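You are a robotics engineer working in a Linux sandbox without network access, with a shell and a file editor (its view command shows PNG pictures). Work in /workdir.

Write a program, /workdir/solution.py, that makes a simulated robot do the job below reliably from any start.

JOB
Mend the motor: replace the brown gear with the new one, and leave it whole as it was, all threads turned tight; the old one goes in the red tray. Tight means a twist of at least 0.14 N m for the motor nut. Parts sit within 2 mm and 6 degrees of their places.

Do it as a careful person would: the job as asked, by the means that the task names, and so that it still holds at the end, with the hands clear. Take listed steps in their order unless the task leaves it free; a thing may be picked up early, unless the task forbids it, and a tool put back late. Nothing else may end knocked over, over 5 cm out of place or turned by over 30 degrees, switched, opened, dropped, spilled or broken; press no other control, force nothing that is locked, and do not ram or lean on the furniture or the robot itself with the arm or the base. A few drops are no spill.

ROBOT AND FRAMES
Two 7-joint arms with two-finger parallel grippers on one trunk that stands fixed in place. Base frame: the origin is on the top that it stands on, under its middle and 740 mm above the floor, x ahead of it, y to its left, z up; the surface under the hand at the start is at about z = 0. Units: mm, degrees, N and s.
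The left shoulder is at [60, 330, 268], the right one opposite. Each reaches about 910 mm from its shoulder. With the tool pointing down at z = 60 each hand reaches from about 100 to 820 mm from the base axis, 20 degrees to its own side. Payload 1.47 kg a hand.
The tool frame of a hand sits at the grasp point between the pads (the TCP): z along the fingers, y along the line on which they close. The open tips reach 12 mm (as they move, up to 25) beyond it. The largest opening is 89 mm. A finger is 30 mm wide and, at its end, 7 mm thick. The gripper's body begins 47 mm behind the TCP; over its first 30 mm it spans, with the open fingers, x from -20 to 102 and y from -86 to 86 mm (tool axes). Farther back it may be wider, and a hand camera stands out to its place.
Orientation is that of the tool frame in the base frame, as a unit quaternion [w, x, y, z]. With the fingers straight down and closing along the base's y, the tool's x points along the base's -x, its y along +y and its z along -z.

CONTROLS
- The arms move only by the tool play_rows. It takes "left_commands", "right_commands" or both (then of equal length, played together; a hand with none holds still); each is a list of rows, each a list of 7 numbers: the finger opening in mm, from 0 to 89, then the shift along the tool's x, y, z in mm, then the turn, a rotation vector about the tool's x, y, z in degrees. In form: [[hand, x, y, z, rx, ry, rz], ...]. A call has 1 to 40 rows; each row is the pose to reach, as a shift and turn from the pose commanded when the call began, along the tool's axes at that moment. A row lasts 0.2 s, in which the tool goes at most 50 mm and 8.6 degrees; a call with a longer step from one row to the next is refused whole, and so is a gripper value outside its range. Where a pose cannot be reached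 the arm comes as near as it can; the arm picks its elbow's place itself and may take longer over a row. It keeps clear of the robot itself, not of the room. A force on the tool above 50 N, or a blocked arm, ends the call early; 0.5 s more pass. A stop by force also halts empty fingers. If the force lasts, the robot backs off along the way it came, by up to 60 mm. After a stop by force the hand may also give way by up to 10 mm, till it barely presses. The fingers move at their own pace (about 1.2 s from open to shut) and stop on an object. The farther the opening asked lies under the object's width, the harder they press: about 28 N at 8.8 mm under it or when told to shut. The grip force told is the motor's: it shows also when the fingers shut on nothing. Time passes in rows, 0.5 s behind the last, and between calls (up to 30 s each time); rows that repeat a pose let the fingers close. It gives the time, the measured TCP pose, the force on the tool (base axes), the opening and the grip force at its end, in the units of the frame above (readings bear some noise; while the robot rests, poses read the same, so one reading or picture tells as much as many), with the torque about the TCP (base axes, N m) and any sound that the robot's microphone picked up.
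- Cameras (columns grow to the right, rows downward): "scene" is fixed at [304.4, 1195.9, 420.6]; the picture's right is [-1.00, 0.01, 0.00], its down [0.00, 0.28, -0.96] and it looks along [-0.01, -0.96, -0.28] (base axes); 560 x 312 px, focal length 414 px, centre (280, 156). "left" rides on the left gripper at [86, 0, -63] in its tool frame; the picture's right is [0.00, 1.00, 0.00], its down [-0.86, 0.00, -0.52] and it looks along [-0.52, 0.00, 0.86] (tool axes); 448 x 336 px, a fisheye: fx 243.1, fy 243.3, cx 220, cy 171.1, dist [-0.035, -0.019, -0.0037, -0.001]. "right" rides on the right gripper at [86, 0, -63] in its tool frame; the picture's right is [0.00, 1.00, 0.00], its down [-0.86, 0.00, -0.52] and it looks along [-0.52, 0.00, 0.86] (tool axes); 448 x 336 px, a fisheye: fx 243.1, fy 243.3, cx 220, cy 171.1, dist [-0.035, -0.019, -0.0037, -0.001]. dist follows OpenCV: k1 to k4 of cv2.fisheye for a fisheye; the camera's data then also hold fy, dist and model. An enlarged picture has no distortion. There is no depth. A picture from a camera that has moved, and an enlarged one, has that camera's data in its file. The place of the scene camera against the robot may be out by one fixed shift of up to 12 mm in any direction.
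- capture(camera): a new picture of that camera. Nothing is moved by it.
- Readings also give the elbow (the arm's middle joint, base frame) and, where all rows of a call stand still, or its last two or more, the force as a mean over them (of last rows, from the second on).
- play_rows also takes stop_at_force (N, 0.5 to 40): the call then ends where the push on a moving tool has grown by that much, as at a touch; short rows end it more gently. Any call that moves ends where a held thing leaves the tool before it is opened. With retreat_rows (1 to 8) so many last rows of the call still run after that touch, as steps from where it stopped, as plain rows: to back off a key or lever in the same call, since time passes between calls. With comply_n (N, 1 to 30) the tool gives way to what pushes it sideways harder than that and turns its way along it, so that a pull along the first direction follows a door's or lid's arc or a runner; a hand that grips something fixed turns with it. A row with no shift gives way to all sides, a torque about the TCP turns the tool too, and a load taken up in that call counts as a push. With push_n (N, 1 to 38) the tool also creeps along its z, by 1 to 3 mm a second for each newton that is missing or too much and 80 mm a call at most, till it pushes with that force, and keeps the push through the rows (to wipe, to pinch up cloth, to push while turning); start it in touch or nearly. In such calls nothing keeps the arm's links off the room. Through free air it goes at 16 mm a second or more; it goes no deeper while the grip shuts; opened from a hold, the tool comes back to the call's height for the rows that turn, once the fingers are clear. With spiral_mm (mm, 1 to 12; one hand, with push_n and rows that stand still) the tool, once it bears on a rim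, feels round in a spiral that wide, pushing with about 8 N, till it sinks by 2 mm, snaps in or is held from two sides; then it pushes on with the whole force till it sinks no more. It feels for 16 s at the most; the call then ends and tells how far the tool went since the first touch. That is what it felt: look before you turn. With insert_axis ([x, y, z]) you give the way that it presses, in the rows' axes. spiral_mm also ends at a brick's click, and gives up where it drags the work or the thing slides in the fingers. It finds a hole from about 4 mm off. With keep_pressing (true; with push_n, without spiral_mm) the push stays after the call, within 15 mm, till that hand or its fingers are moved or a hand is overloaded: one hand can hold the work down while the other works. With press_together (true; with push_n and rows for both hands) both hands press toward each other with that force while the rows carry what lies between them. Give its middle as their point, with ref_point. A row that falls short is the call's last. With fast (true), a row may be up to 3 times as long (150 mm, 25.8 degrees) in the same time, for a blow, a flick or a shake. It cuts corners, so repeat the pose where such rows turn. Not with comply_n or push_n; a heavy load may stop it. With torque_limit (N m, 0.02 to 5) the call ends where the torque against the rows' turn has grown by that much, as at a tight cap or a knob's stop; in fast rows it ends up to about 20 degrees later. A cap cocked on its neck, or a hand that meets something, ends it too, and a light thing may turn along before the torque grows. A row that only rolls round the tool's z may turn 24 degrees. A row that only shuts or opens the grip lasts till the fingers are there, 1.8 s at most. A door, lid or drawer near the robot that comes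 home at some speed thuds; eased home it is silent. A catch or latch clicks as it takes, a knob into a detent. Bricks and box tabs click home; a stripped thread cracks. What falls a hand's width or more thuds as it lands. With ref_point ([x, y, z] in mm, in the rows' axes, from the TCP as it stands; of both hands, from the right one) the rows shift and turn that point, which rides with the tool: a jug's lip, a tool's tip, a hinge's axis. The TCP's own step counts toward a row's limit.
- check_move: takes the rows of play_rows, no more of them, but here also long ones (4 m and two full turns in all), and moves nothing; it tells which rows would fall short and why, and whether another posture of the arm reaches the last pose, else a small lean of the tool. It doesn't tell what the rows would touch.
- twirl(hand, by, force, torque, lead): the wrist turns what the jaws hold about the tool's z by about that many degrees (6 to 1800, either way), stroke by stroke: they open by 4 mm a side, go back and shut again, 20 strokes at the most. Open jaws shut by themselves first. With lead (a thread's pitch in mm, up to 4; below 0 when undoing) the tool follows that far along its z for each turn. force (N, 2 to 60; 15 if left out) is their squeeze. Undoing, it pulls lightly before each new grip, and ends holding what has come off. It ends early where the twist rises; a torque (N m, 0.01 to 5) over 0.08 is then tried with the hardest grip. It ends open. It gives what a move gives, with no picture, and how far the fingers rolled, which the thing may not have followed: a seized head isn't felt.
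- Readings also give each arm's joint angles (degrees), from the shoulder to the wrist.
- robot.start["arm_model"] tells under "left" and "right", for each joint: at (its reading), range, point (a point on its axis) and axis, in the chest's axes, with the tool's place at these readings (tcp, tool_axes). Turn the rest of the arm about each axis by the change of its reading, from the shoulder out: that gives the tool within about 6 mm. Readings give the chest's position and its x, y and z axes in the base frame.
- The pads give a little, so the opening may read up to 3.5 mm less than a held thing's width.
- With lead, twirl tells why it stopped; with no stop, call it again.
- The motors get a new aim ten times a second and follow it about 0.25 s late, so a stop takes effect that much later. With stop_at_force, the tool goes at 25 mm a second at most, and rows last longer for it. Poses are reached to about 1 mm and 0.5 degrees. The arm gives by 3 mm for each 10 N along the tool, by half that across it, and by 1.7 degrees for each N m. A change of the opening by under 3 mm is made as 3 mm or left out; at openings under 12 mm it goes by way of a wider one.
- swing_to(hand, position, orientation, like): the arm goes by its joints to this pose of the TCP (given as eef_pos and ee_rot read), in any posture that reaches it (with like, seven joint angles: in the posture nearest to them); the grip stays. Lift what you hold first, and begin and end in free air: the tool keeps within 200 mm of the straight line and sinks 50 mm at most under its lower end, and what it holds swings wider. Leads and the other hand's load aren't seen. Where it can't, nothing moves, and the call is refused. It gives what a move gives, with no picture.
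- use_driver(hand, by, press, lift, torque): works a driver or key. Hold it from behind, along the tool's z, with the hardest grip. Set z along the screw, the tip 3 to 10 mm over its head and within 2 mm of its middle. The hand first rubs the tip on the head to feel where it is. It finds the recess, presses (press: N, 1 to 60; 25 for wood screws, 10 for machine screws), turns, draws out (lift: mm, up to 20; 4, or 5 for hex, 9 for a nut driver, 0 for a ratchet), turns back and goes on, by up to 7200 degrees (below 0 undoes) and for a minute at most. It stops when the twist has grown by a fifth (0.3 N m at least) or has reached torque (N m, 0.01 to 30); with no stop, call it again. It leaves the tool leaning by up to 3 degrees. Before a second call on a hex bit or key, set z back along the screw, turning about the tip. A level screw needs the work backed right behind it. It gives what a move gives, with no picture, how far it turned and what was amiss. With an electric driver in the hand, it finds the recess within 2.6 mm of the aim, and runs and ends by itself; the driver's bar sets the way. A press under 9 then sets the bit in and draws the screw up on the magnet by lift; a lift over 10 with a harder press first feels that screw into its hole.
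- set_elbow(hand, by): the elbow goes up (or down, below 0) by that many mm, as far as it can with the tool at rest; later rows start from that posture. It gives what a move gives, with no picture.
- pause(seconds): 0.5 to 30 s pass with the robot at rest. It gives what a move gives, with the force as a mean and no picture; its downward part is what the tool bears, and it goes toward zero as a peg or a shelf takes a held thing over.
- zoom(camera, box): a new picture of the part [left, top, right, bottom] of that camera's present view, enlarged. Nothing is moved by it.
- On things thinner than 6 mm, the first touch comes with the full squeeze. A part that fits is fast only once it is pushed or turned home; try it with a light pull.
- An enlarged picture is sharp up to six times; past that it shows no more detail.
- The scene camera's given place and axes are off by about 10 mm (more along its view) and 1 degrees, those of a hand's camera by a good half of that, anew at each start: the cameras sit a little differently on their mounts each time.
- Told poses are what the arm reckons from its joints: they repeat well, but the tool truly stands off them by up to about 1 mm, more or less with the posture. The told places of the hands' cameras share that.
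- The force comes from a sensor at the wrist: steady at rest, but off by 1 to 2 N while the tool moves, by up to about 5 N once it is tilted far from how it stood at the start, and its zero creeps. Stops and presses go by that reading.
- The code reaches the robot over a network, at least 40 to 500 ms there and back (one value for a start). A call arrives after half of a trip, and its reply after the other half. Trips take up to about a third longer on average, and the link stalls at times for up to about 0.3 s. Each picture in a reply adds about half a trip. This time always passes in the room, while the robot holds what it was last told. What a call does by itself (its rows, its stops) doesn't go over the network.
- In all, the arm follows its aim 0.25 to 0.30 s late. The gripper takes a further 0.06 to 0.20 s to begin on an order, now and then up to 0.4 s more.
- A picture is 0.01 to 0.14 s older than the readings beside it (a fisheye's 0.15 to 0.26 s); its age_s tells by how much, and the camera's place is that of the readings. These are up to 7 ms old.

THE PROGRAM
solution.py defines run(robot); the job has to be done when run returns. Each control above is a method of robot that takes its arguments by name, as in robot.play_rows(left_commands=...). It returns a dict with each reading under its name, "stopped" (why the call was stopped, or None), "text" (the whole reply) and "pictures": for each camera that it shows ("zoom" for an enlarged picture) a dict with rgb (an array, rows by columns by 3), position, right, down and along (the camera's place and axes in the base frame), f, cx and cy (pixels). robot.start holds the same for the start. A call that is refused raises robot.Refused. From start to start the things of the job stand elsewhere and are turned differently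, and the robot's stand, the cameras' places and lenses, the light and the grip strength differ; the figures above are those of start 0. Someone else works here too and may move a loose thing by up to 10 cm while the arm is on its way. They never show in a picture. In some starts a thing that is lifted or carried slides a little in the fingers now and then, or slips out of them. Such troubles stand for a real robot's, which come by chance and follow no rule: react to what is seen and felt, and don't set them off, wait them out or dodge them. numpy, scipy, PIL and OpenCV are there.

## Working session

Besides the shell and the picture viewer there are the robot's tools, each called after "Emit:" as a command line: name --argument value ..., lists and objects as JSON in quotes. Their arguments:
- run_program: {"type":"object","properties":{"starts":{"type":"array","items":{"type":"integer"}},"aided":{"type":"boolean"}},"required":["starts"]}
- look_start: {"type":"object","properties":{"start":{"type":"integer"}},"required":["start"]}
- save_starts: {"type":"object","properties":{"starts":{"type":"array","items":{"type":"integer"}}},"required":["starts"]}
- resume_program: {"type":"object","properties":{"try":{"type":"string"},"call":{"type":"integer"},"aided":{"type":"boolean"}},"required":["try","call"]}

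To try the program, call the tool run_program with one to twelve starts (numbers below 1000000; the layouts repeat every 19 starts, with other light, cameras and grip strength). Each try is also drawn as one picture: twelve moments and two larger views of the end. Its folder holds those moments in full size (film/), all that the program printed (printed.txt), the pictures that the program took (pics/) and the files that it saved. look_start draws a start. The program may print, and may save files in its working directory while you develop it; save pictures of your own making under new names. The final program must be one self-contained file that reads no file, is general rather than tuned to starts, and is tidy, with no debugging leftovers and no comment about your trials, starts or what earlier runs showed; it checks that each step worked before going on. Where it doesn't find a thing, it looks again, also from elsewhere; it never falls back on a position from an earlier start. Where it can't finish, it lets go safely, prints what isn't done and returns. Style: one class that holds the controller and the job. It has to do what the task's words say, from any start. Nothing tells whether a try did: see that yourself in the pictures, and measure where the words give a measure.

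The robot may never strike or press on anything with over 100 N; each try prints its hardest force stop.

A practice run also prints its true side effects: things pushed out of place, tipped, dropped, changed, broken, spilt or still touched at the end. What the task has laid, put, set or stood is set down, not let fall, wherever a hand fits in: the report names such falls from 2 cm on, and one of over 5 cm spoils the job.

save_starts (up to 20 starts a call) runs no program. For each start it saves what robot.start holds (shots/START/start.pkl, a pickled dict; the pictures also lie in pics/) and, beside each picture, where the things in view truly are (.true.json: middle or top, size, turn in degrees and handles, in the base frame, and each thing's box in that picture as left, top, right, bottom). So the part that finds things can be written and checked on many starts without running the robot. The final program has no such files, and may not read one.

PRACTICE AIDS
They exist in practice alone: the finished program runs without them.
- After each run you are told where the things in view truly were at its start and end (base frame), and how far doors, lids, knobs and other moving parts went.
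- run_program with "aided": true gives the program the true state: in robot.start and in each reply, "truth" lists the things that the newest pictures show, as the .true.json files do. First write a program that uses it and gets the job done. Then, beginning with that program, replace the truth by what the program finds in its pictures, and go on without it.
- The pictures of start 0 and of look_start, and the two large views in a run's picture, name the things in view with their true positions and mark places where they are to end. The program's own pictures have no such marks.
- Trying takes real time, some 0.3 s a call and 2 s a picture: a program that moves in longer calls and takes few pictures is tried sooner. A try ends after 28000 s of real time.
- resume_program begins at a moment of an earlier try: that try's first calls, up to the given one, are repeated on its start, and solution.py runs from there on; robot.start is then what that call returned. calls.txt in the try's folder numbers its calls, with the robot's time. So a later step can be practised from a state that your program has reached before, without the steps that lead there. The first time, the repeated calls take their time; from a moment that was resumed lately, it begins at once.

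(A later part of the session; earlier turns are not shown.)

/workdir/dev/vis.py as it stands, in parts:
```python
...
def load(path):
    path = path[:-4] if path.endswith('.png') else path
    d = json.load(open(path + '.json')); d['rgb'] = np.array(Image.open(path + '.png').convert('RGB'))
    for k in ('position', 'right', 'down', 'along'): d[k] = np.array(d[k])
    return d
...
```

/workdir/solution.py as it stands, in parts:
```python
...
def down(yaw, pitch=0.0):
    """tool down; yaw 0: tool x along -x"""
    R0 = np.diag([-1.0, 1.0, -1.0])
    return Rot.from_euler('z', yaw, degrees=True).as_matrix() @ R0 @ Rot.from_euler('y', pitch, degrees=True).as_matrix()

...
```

View /tmp/m1.png

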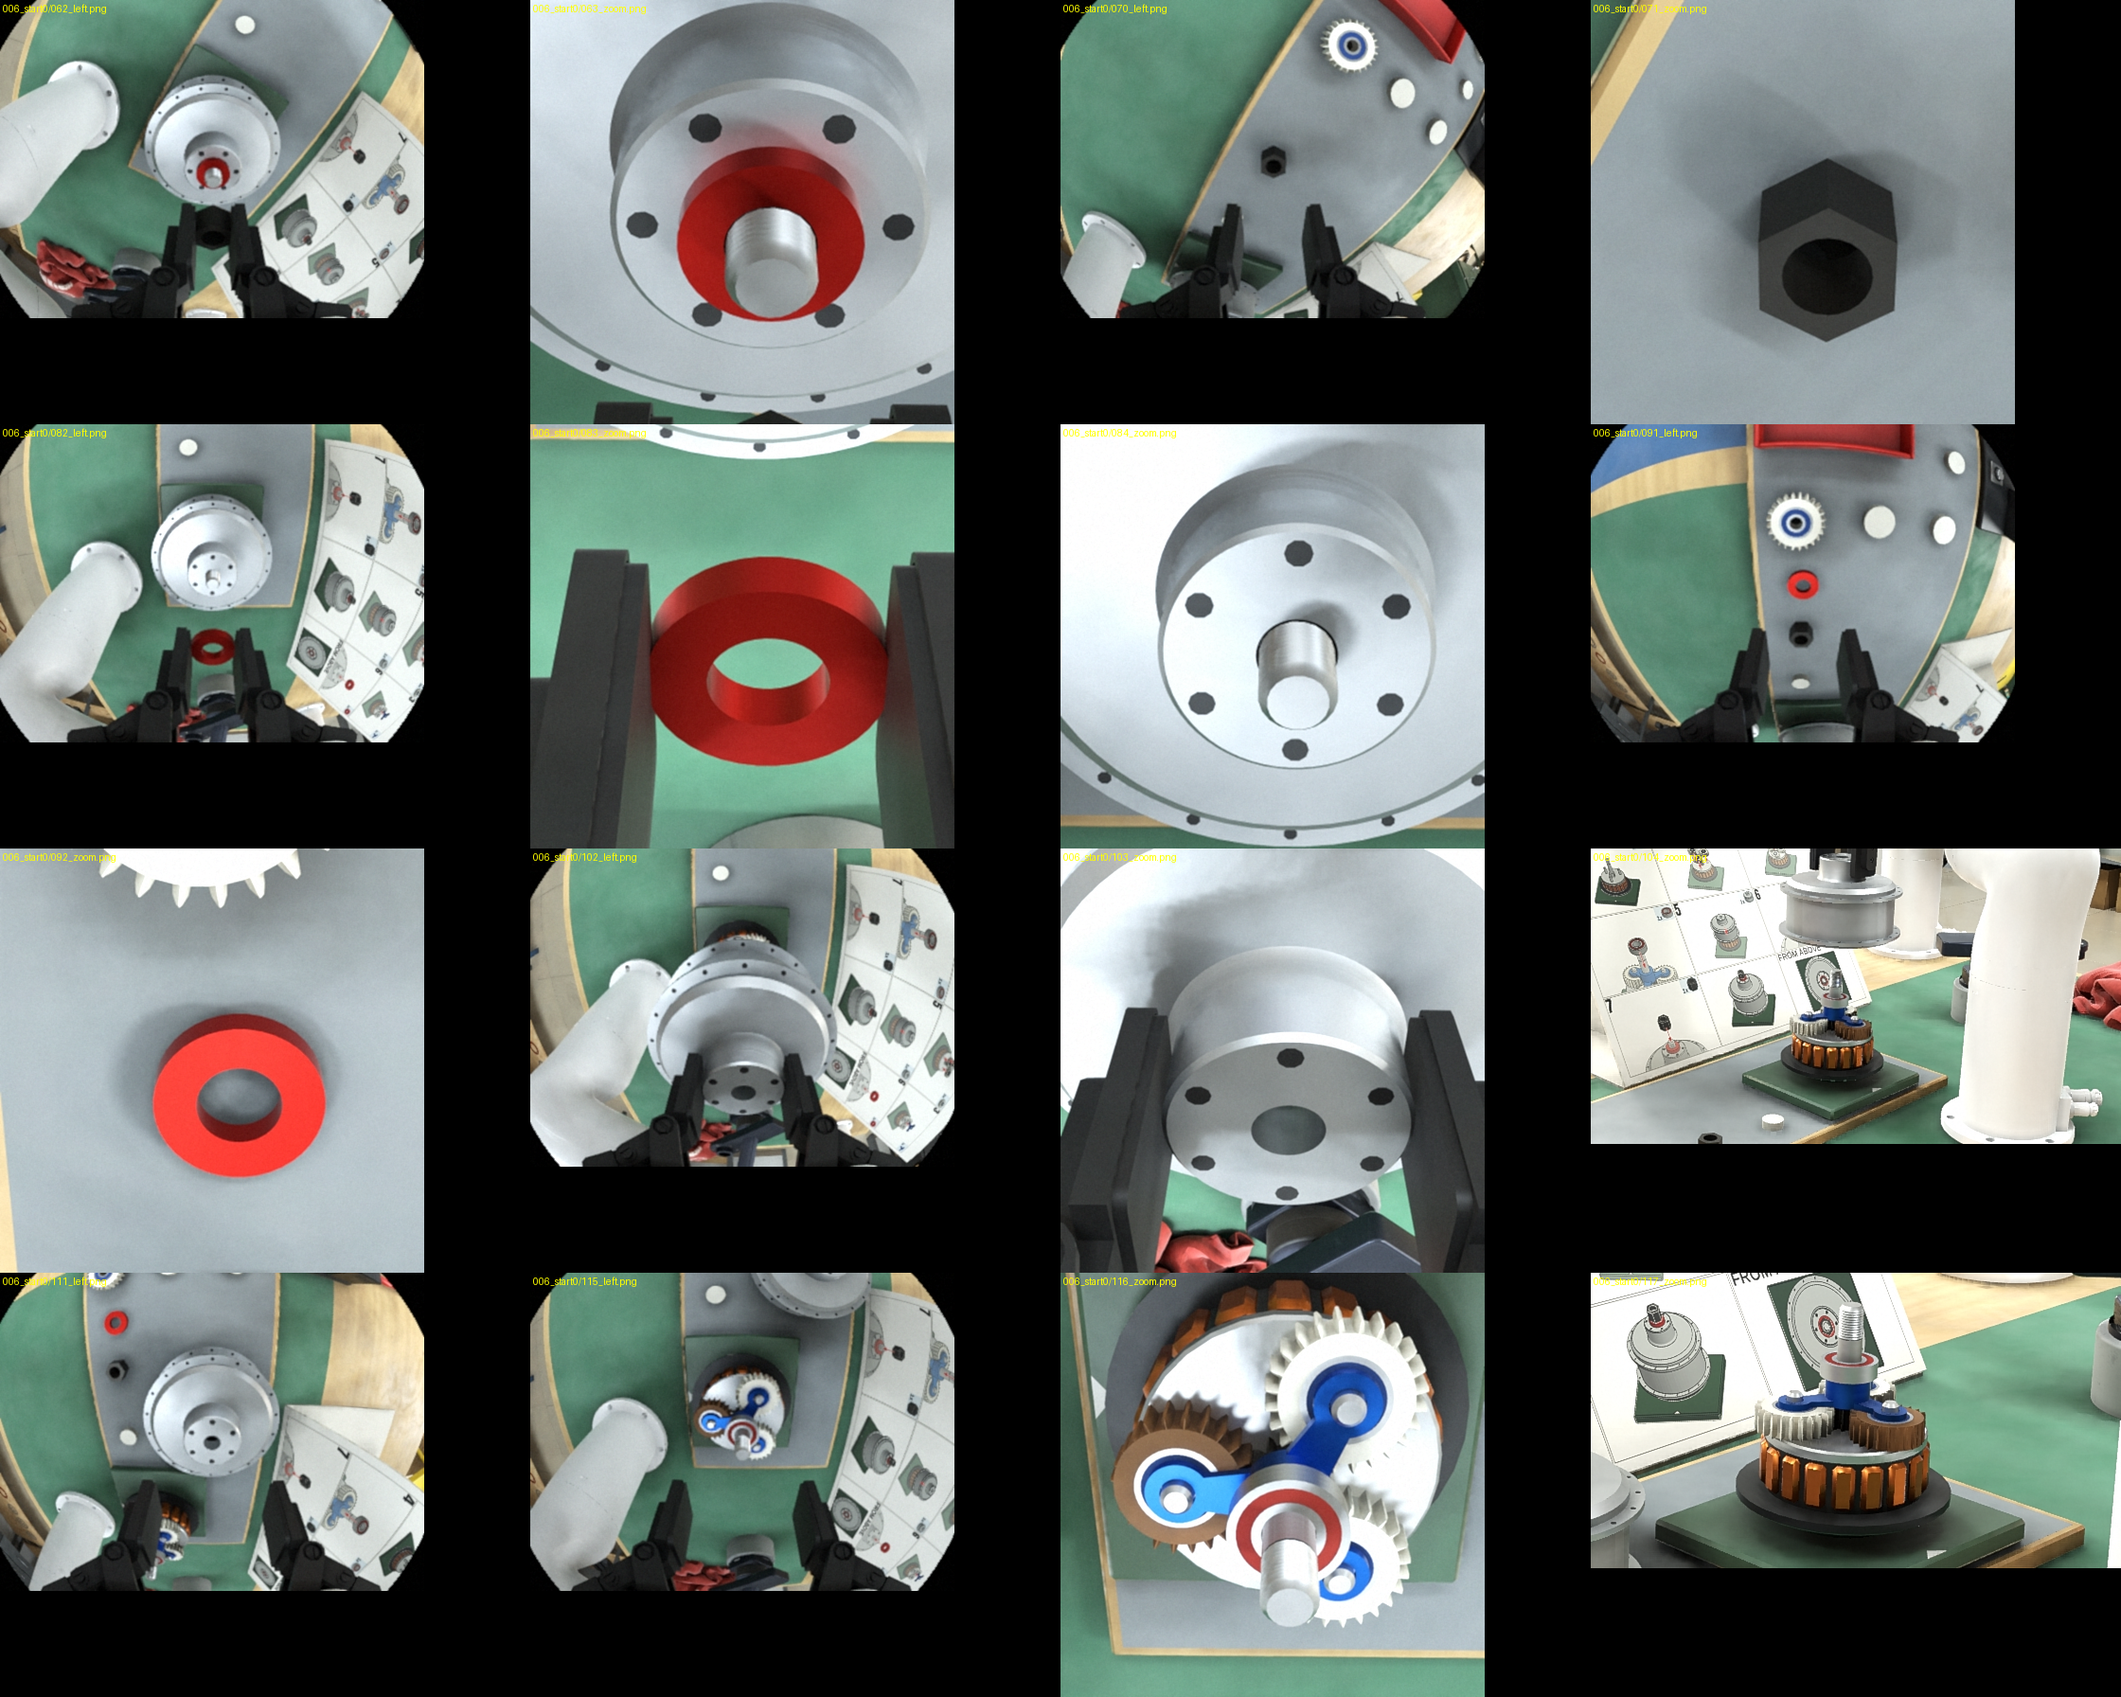

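View /tmp/m2.png

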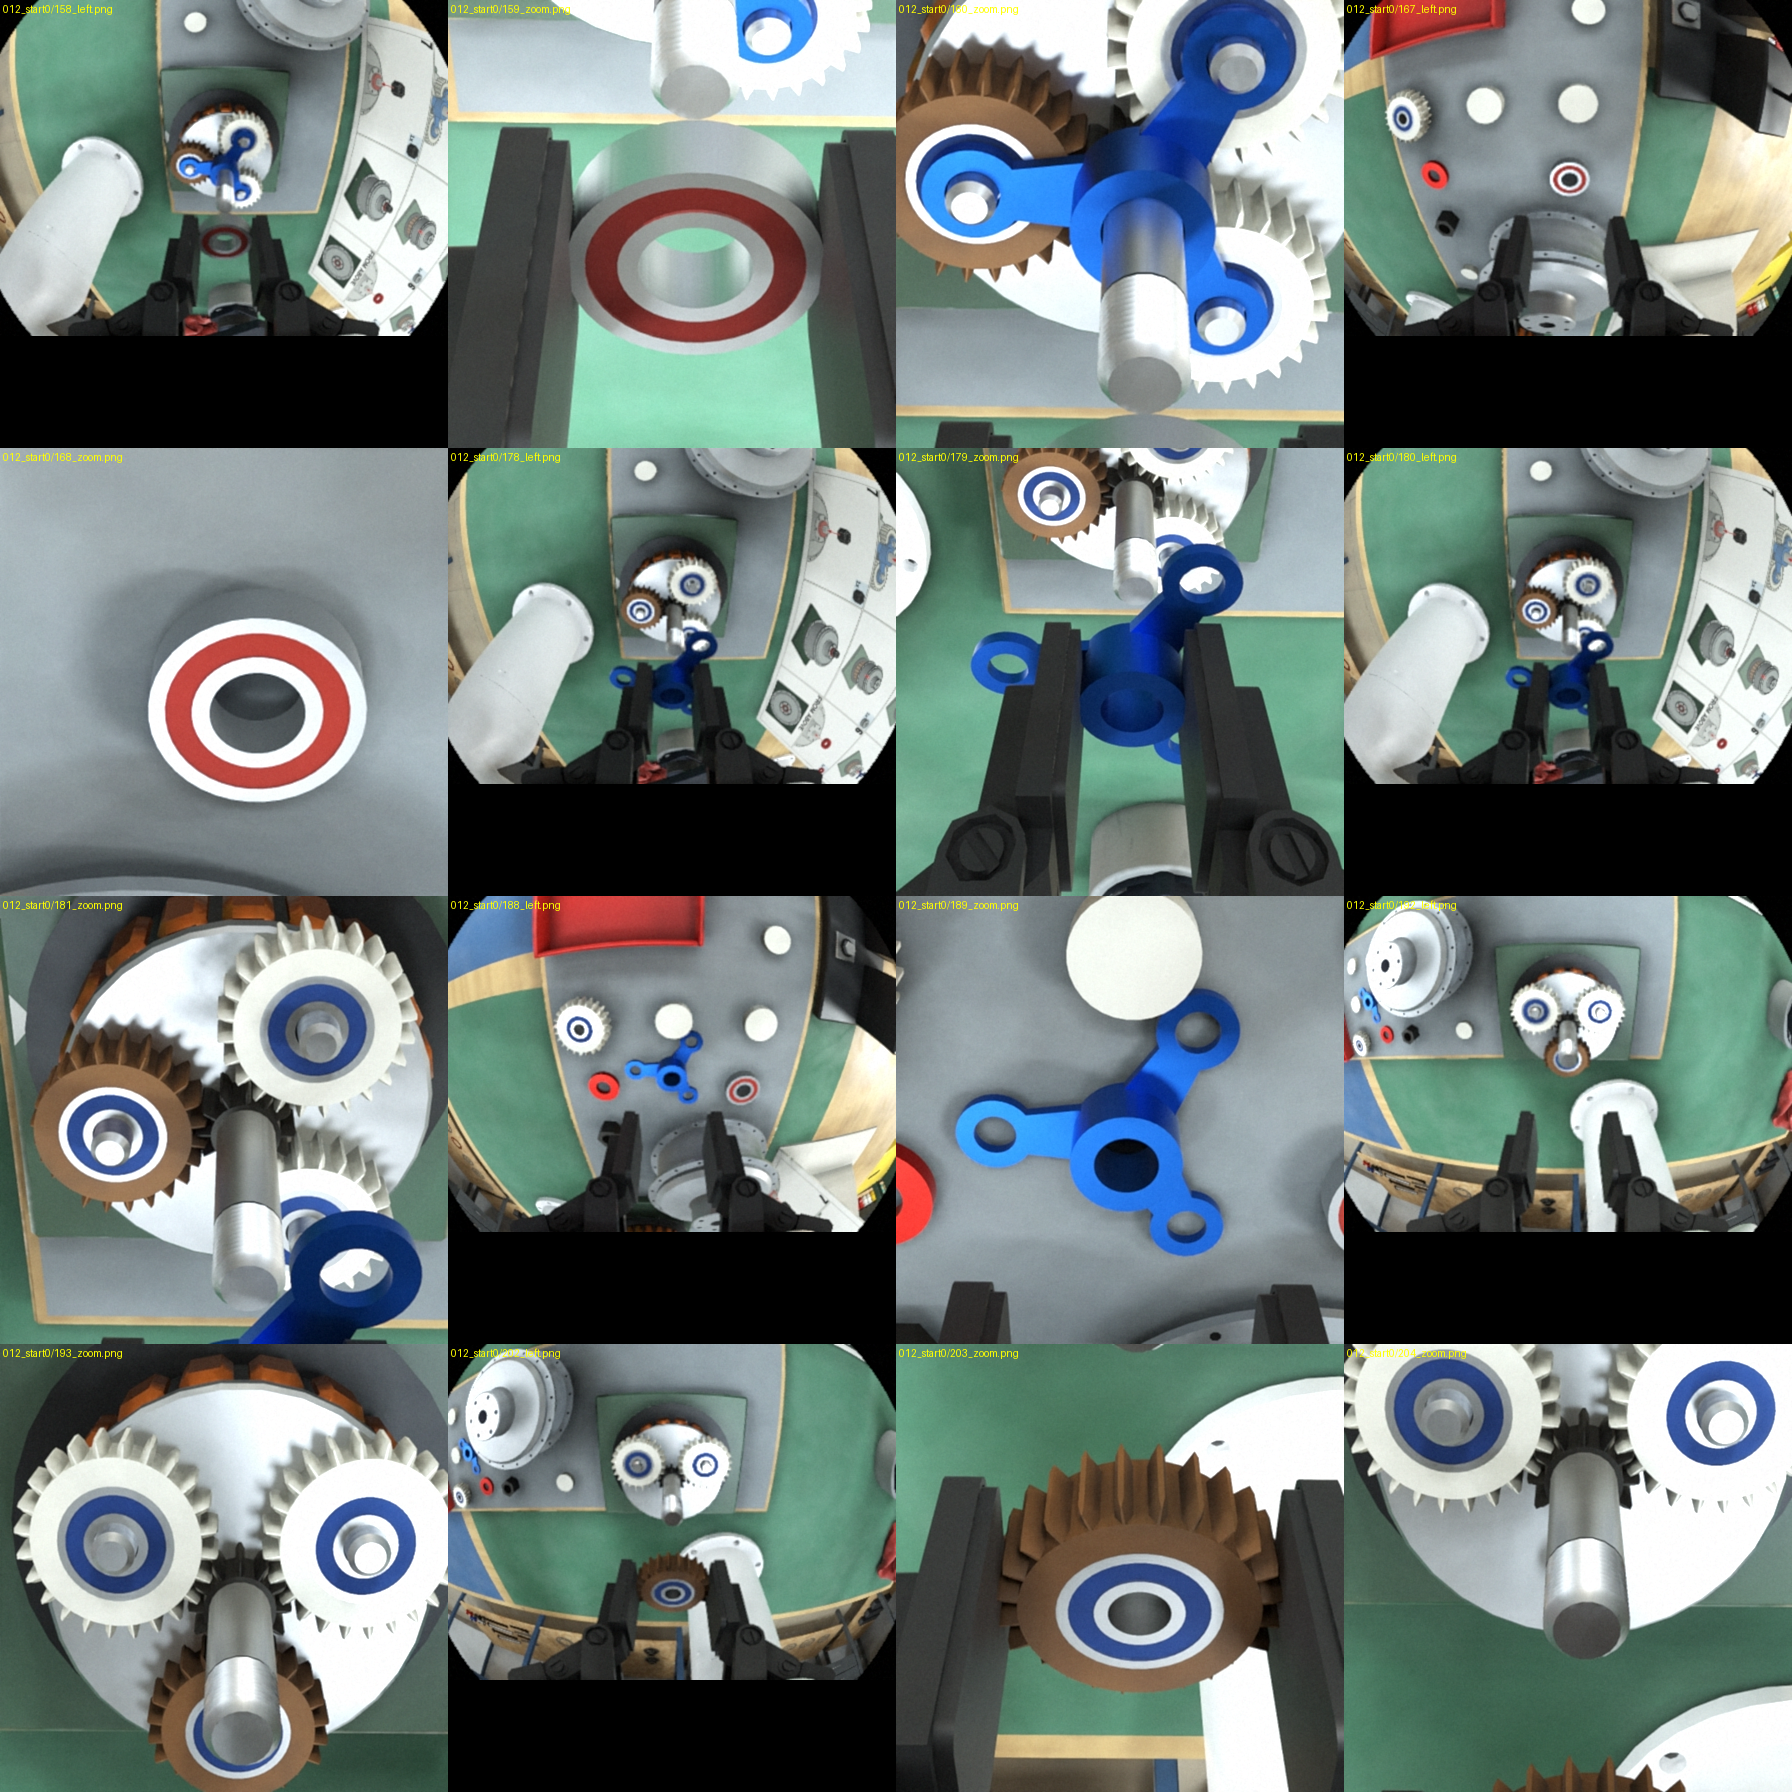

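View /tmp/m3.png

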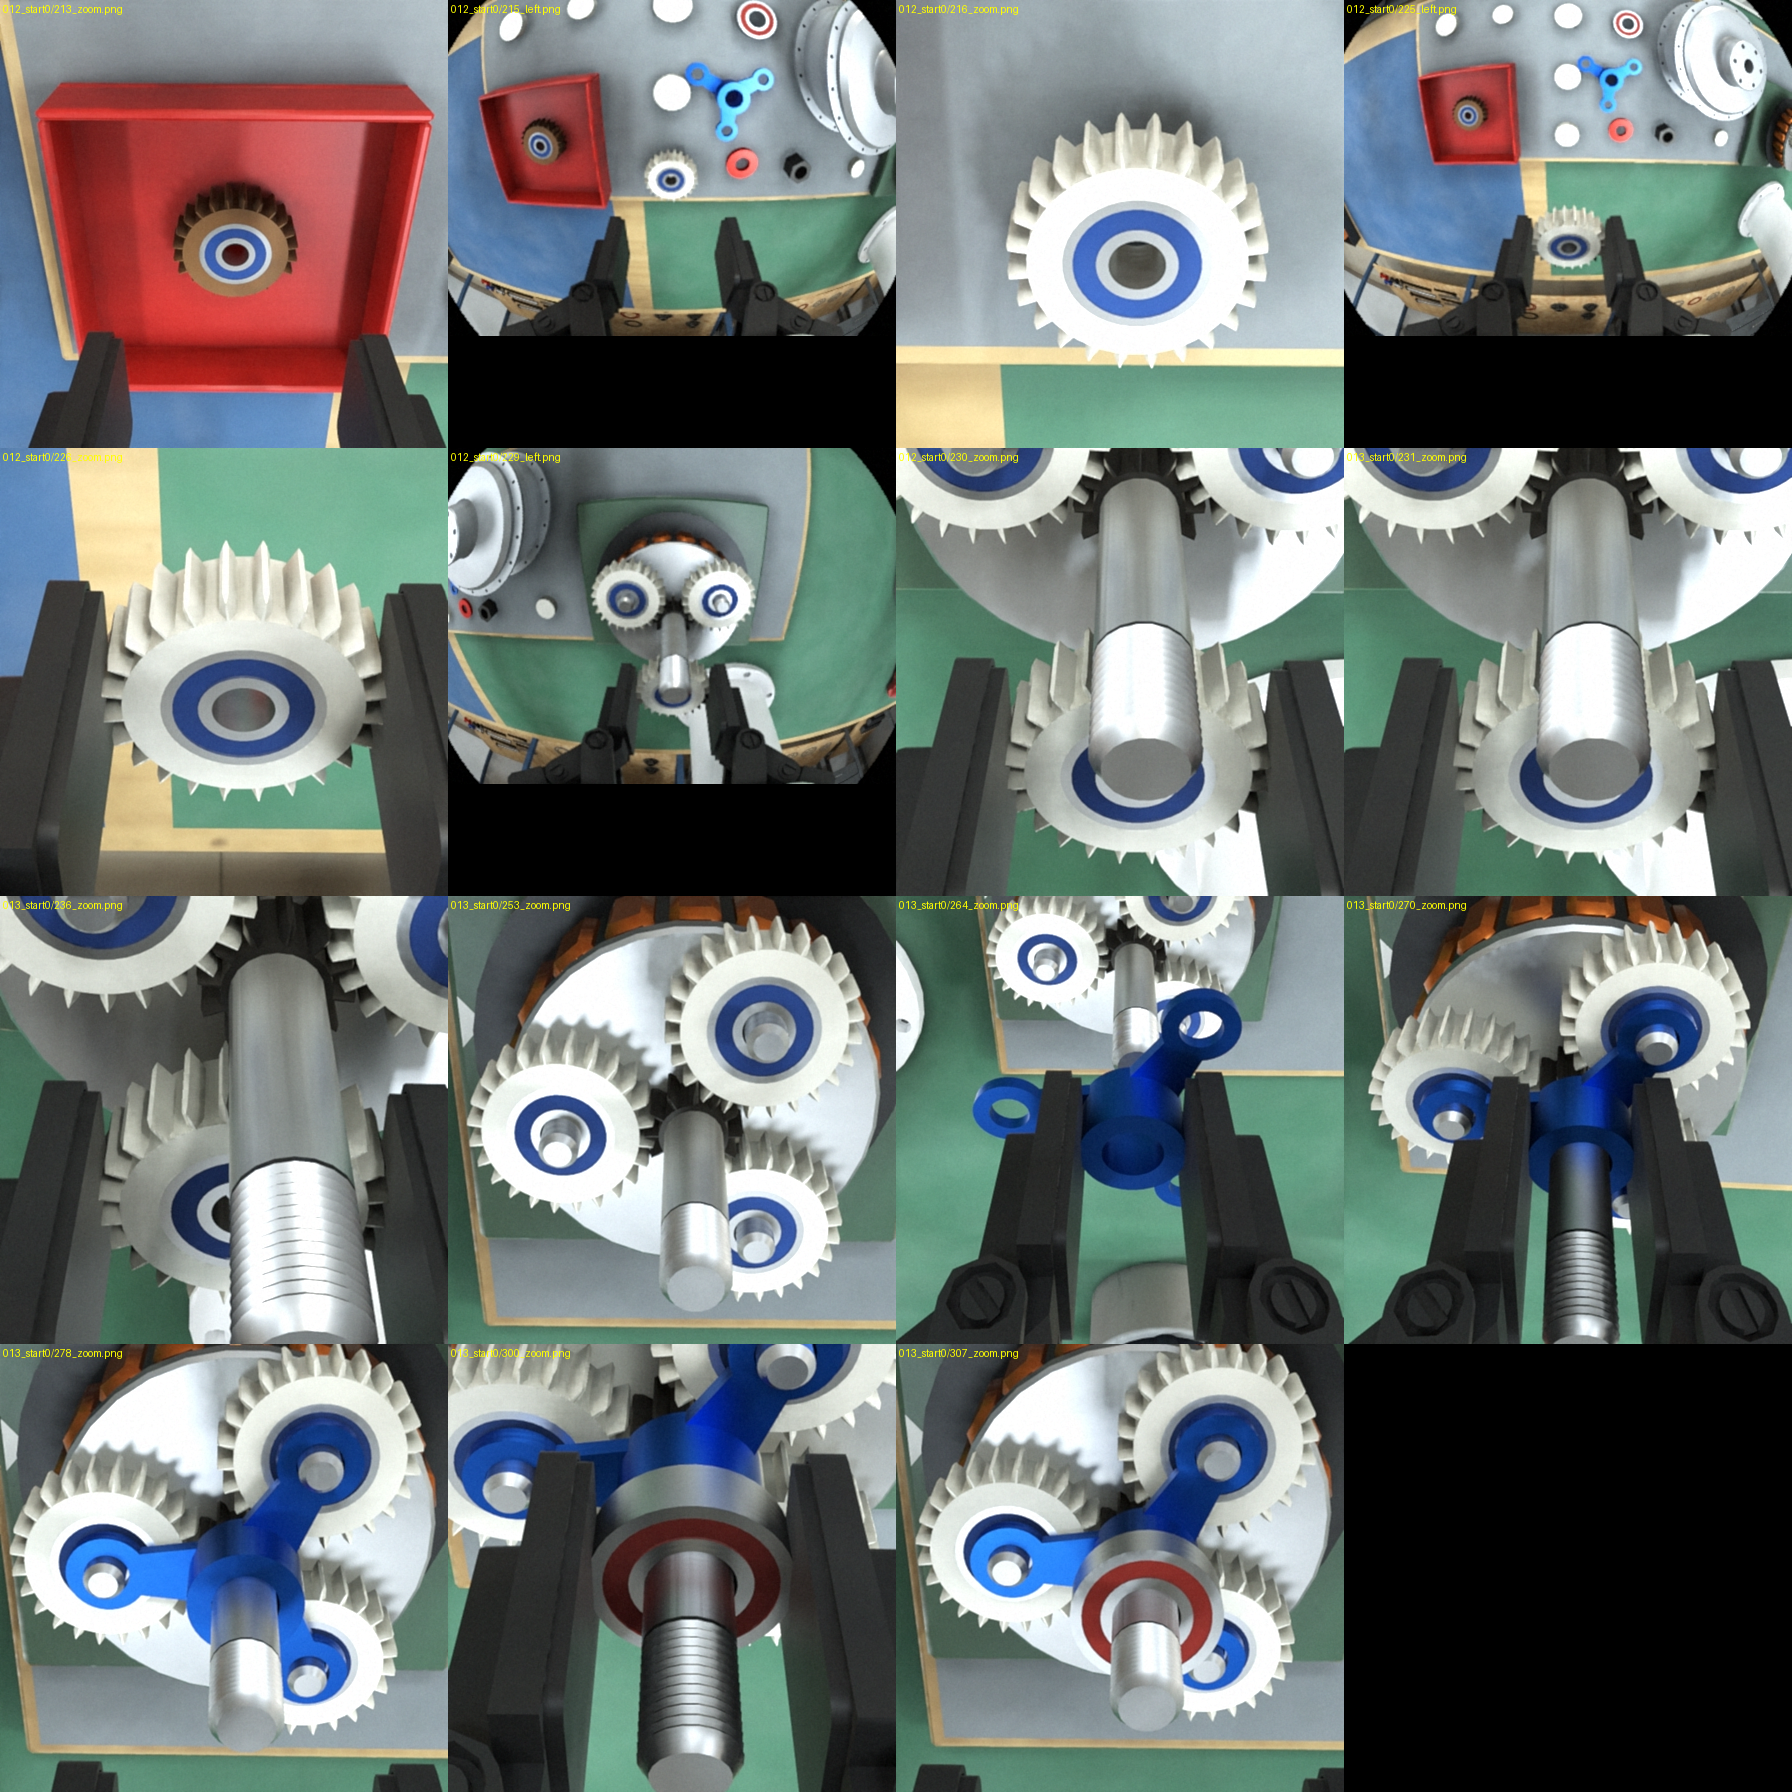

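View /tmp/m4.png

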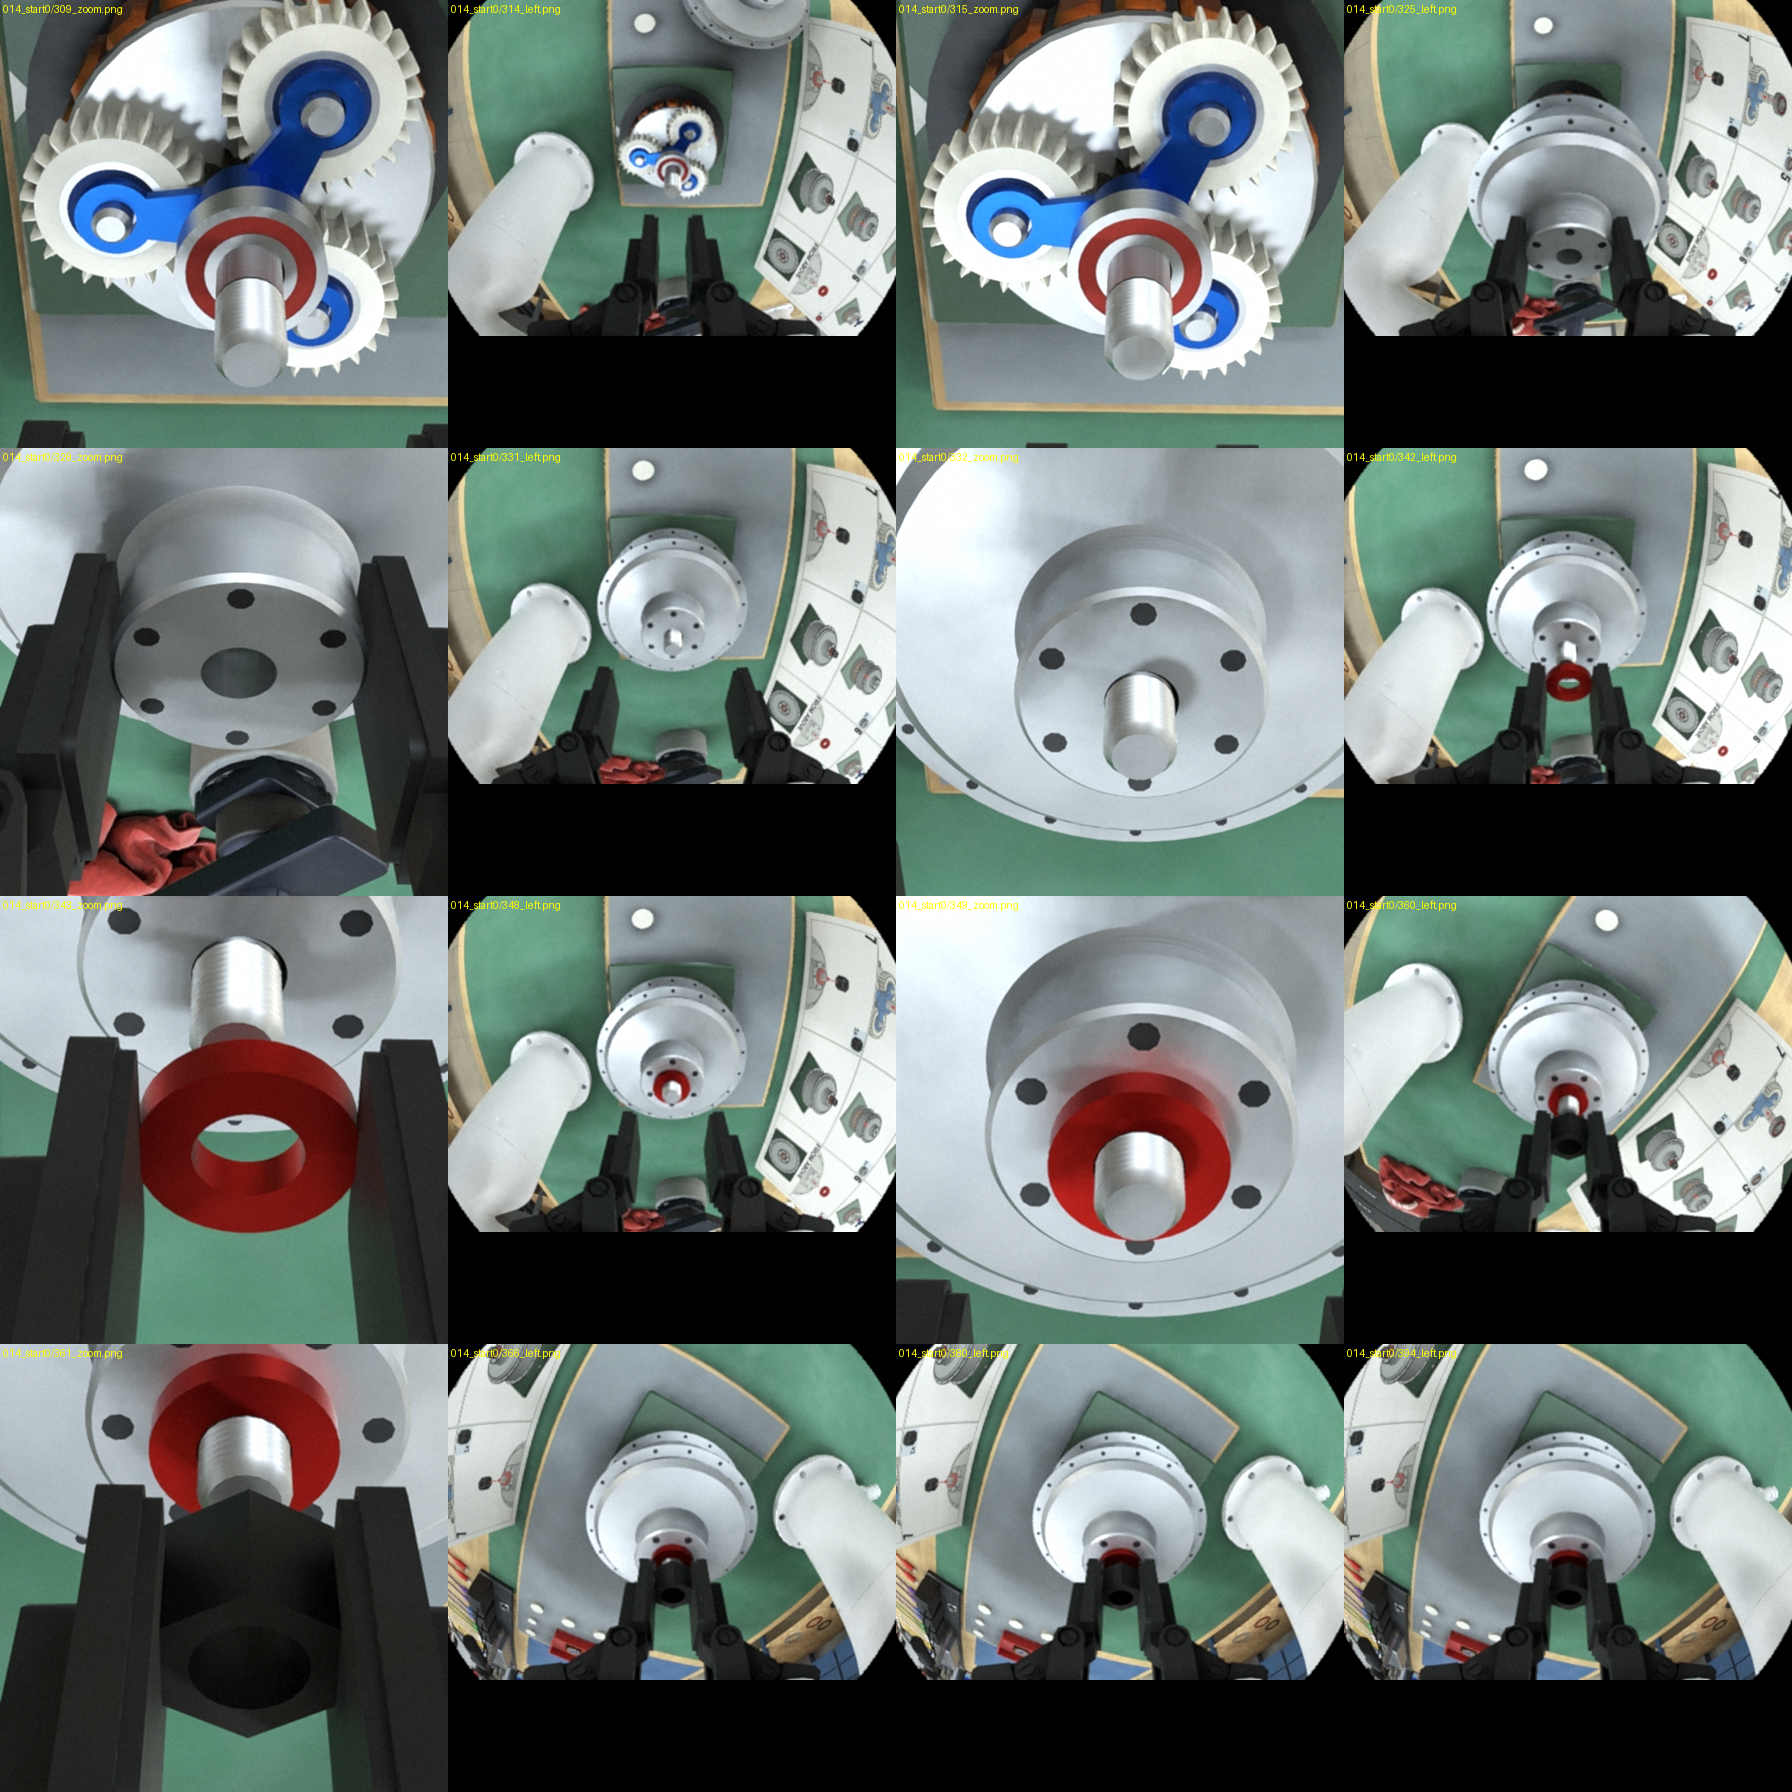

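```bash
cd /workdir; python3 - <<'E'
import pickle
s=pickle.load(open('shots/14/start.pkl','rb'))
print(s.keys())
for j in s['arm_model']['left']['joints'] if 'joints' in s['arm_model']['left'] else s['arm_model']['left']: print(j)
print({k:v for k,v in s['pictures']['left'].items() if k!='rgb'})
for i in range(19):
    s=pickle.load(open(f'shots/{i}/start.pkl','rb')); print(i,s['left_eef_pos'],s['left_ee_rot'],s['left_joint angles'],s['right_eef_pos'])
E
cat > dev/ctl.py <<'E'
import cv2
import numpy as np
from scipy.optimize import least_squares
from scipy.spatial.transform import Rotation


class Ctl:
    def __init__(self, robot):
        self.robot = robot
        self.now = robot.start
        self.aim = self.tcp
        self.turn = self.rotation(self.now['left_ee_rot'])
        self.yaw = np.degrees(np.arctan2(-self.turn[1, 0], -self.turn[0, 0]))
        self.pitch = 0.0
        self.grip = 89.0

    @property
    def tcp(self):
        return np.array(self.now['left_eef_pos'], float)

    @property
    def force(self):
        return np.array(self.now['left_wrist_force'], float)

    @staticmethod
    def rotation(quaternion):
        return Rotation.from_quat(np.roll(quaternion, -1)).as_matrix()

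    @staticmethod
    def facing(yaw, pitch=0.0):
        return Rotation.from_euler('ZY', [yaw, 180 + pitch], degrees=True).as_matrix()

    def move(self, *legs, **options):
        poses, at, yaw, pitch, grip = [], self.aim.copy(), self.yaw, self.pitch, self.grip
        for leg in legs:
            to = np.r_[leg.get('xy', at[:2])[:2], leg.get('z', at[2])]
            new_yaw, new_pitch, grip = leg.get('yaw', yaw), leg.get('pitch', pitch), leg.get('grip', grip)
            way, angle = np.linalg.norm(to - at), np.hypot(new_yaw - yaw, new_pitch - pitch)
            rolls = np.linalg.norm((to - at)[:2]) < 1e-6 and way < 8 and new_pitch == pitch == 0
            count = max(1, int(np.ceil(max(way / leg.get('step', 45), angle / leg.get('turn', 23 if rolls else 8.4)) - 1e-6)))
            for s in np.arange(1, count + 1) / count:
                poses.append((grip, at + s * (to - at), yaw + s * (new_yaw - yaw), pitch + s * (new_pitch - pitch)))
            at, yaw, pitch = to, new_yaw, new_pitch
        for first in range(0, len(poses), 40):
            batch = poses[first:first + 40]
            rows = [[float(v) for v in np.r_[g, (p - self.aim) @ self.turn,
                     Rotation.from_matrix(self.turn.T @ self.facing(y, t)).as_rotvec(degrees=True)]] for g, p, y, t in batch]
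            self.now = self.robot.play_rows(left_commands=rows, **options)
            self.grip, self.aim, self.yaw, self.pitch = batch[-1]
            self.turn = self.facing(self.yaw, self.pitch)
            if self.now['stopped']:
                self.aim = np.r_[self.aim[:2], self.tcp[2]]
                break
        n = self.now
        print(f"t={n['t']} aim={np.round(self.aim,1)} y={self.yaw:.0f} res={np.round(self.tcp-self.aim,2)} F={n['left_wrist_force']} w={n['left_gripper_width']} g={n['left_grip_force']} j={np.round(n['left_joint angles']).astype(int).tolist()} {n['stopped'] or ''}")
        extra = [l for l in n['text'].split('\n') if not l.startswith(('right_', 'chest', 'left_', 't:', 'truth', 'left joints allow', 'right joints allow'))]
        if extra: print('      |', ' | '.join(extra)[:300])
        return not self.now['stopped']
E
cat > dev/x1.py <<'E'

def tip(w):
    return float(np.interp(w, [0, 10, 19, 25, 30, 38, 45, 55, 70, 89], [24.7, 25.2, 25.3, 25.3, 25.0, 24.5, 23.8, 22.3, 18.9, 12.5]))
def things(rep):
    t = rep.get('truth')
    t = t if isinstance(t, list) else t.get('things', t)
    return {o['name']: o for o in t if 'centre' in o}
def run(robot):
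    a = Ctl(robot); T = things(robot.start)
    def note(rep, show=()):
        for n, o in things(rep).items():
            if n in show or n not in T or np.abs(np.array(o['centre']) - T[n]['centre']).max() > 1.5:
                print('    >', n, o['centre'], o['yaw'], o['tilt'], 'rel tcp', np.round((np.array(o['centre']) - a.tcp) @ a.turn, 1))
            T[n] = o
    def zoom(P, half, show=()):
        q = a.turn.T @ (np.array(P, float) - a.aim) - np.array([86, 0, -63.0])
        x, y, z = q[1], -0.856 * q[0] - 0.517 * q[2], -0.517 * q[0] + 0.856 * q[2]
        r = np.hypot(x, y); th = np.arctan2(r, z); d = th * (1 - 0.035 * th ** 2 - 0.019 * th ** 4)
        u, v = 220 + 243.1 * d * x / r, 171.1 + 243.1 * d * y / r
        u = np.clip(u, half, 448 - half); v = np.clip(v, half * .75, 336 - half * .75)
        note(robot.zoom(camera='left', box=[float(u - half), float(v - half * .75), float(u + half), float(v + half * .75)]), show)
    d = np.array([300, -200, 420]) - np.array(robot.start['right_eef_pos']); d = d @ a.rotation(robot.start['right_ee_rot']); n = int(np.linalg.norm(d) / 45) + 1
    robot.play_rows(right_commands=[[89.0] + [float(v) for v in d * (i + 1) / n] + [0, 0, 0] for i in range(n)])
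    a.now = robot.swing_to(hand='left', position=[340., 330., 340.], orientation=[float(v) for v in np.roll(Rotation.from_matrix(a.facing(-135)).as_quat(), 1)], like=[-6, -50, 22, 140, 21, 84, 44])
    a.aim, a.yaw, a.turn = np.array([340., 330., 340.]), -135.0, a.facing(-135)
    print('swing', a.now['t'], a.tcp, a.now['left_joint angles'])
    note(robot.capture(camera='left'))
    M = np.array(T['motor shell']['centre'][:2])
    a.move(dict(xy=M, z=250)); note(robot.capture(camera='left'))
    M = np.array(T['motor shell']['centre'][:2]); H = np.r_[M, 122]
    zoom(H, 42)
    a.move(dict(xy=M + [-40, -40], z=190)); zoom(H, 55)
    a.move(dict(xy=M, z=175)); zoom(H, 55)
    a.move(dict(yaw=-285)); zoom(H, 55)
    a.move(dict(yaw=-205), dict(xy=M + [20, 40], z=200)); zoom(H, 55)
    a.move(dict(yaw=-135), dict(z=220))
    for k in range(2):
        G = np.array(T['gear']['centre'])
        a.move(dict(xy=G, grip=55), dict(z=G[2] + 85)); note(robot.capture(camera='left'))
        if np.linalg.norm(G - T['gear']['centre']) < 3: break
        a.move(dict(z=220))
    G = np.array(T['gear']['centre']); zoom(G + [0, 0, 6], 50, ['gear'])
    a.move(dict(xy=G, z=G[2] + 35, step=25))
    a.move(dict(z=G[2] - 4 + tip(38), step=4)); a.move(dict(grip=0))
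    hand = lambda: zoom(a.aim - [0, 0, 15], 60, ['gear'])
    hand()
    a.move(dict(z=a.aim[2] + 10, step=5), dict(z=180, step=30)); hand()
    for k in range(3):
        if a.now['left_gripper_width'] < 20: break
        a.move(dict(xy=M + [70, 70]), dict(z=120)); hand()
        if a.now['left_gripper_width'] < 20: break
        a.move(dict(z=180), dict(xy=G)); hand()
    note(robot.capture(camera='left'))
    if a.now['left_gripper_width'] > 20:
        a.move(dict(z=G[2] + 40, step=25)); a.move(dict(z=G[2] + 15, step=2), stop_at_force=3); a.move(dict(grip=55), dict(z=150))
E
cat dev/ctl.py dev/x1.py > solution.py; python3 -c "
import numpy as np,sys; sys.path.insert(0,'dev')
from ctl import *; from base import down
print(np.abs(Ctl.facing(-135,20)-down(-135,20)).max())"
```

```text
dict_keys(['stopped', 'text', 't', 'left_eef_pos', 'left_ee_rot', 'left_wrist_force', 'left_moment', 'left_gripper_width', 'left_grip_force', 'left_joint angles', 'left_elbow', 'right_eef_pos', 'right_ee_rot', 'right_wrist_force', 'right_moment', 'right_gripper_width', 'right_grip_force', 'right_joint angles', 'right_elbow', 'chest position', 'chest axes', 'pictures', 'arm_model'])
at
range
point
axis
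slides
tcp
tool_axes
{'position': array([236.3, 332.3, 455. ]), 'right': array([-2.7e-03,  1.0e+00,  5.0e-04]), 'down': array([0.8556, 0.0021, 0.5177]), 'along': array([ 0.5176,  0.0019, -0.8556]), 'f': 243.1, 'cx': 220.0, 'cy': 171.1, 'fy': 243.3, 'dist': array([-0.035 , -0.019 , -0.0037, -0.001 ]), 'model': 'fisheye', 'age_s': 0.187}
0 [357.2, 525.9, 393.1] [0.001, 0.0, 1.0, 0.0] [-50.4, -22.9, 12.8, 111.6, 5.0, 90.8, 141.4] [315.3, 57.8, 415.6]
1 [393.7, 505.5, 337.1] [-0.002, 0.002, 1.0, 0.0] [-44.5, -20.3, 13.8, 118.7, 4.7, 81.3, 147.5] [315.2, 57.8, 384.3]
2 [381.8, 527.4, 393.0] [0.0, -0.001, 1.0, 0.0] [-61.0, -20.1, 23.1, 108.1, 7.7, 90.5, 141.0] [392.3, 13.2, 369.2]
3 [362.7, 460.4, 381.4] [0.0, 0.0, 1.0, 0.0] [-56.5, -31.0, 23.1, 117.5, 11.7, 91.3, 143.9] [462.7, 4.7, 318.7]
4 [348.3, 536.1, 358.5] [0.0, 0.001, 1.0, 0.001] [-52.2, -24.5, 12.9, 118.6, 5.3, 85.3, 139.0] [315.1, 58.3, 415.8]
5 [340.9, 504.4, 396.0] [0.0, 0.0, 1.0, 0.001] [-55.2, -28.3, 16.4, 114.6, 7.7, 92.6, 139.7] [317.1, 47.0, 424.9]
6 [381.8, 494.7, 405.5] [-0.003, 0.001, 1.0, 0.001] [-58.0, -22.7, 23.2, 107.8, 8.5, 93.3, 143.9] [317.2, 47.3, 372.3]
7 [422.5, 452.1, 367.3] [0.0, 0.0, 1.0, 0.0] [-52.1, -20.7, 26.8, 112.2, 9.2, 86.5, 152.6] [317.2, 44.3, 409.5]
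8 [375.4, 488.6, 365.3] [0.001, 0.0, 1.0, 0.0] [-47.0, -24.9, 15.4, 117.4, 6.5, 86.6, 146.7] [314.3, 58.9, 386.1]
9 [320.0, 431.7, 371.5] [0.0, -0.001, 1.0, 0.0] [-52.4, -40.9, 19.2, 125.7, 12.5, 93.5, 143.2] [387.1, 58.4, 339.7]
10 [323.3, 460.5, 372.2] [0.0, 0.0, 1.0, 0.0] [-40.1, -35.3, 9.1, 124.1, 5.2, 90.9, 147.5] [317.0, 47.9, 388.5]
11 [375.4, 517.2, 408.6] [0.0, -0.001, 1.0, 0.0] [-60.5, -21.5, 22.5, 106.6, 8.1, 93.4, 141.1] [316.3, 50.5, 388.8]
12 [354.8, 459.4, 394.2] [0.0, -0.002, 1.0, 0.0] [-49.2, -30.3, 17.4, 116.1, 8.7, 93.0, 146.6] [317.4, 38.5, 408.7]
13 [318.5, 389.8, 421.4] [0.0, -0.001, 1.0, 0.0] [-48.9, -41.0, 19.6, 116.7, 13.1, 102.3, 149.1] [318.3, 38.4, 409.6]
14 [322.4, 333.1, 393.0] [0.001, -0.001, 1.0, 0.001] [68.8, -56.7, -32.6, 121.0, -28.5, 108.6, -140.3] [318.3, 41.1, 400.2]
15 [397.3, 502.9, 320.8] [0.0, 0.0, 1.0, 0.0] [-67.4, -24.0, 32.8, 120.9, 12.9, 79.8, 140.8] [391.6, 2.1, 390.0]
16 [350.4, 536.0, 343.1] [0.0, 0.0, 1.0, 0.0] [-47.1, -24.1, 9.2, 121.1, 3.8, 82.7, 140.9] [385.5, 68.5, 351.1]
17 [351.8, 534.8, 348.9] [0.0, -0.002, 1.0, -0.002] [-47.2, -23.8, 9.5, 119.8, 3.9, 83.8, 141.2] [462.8, 9.7, 338.5]
18 [374.0, 521.1, 341.4] [0.001, 0.001, 1.0, 0.0] [-44.7, -22.0, 10.7, 119.6, 4.1, 82.0, 144.6] [462.8, 4.1, 365.7]
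1.1102230246251565e-16
```

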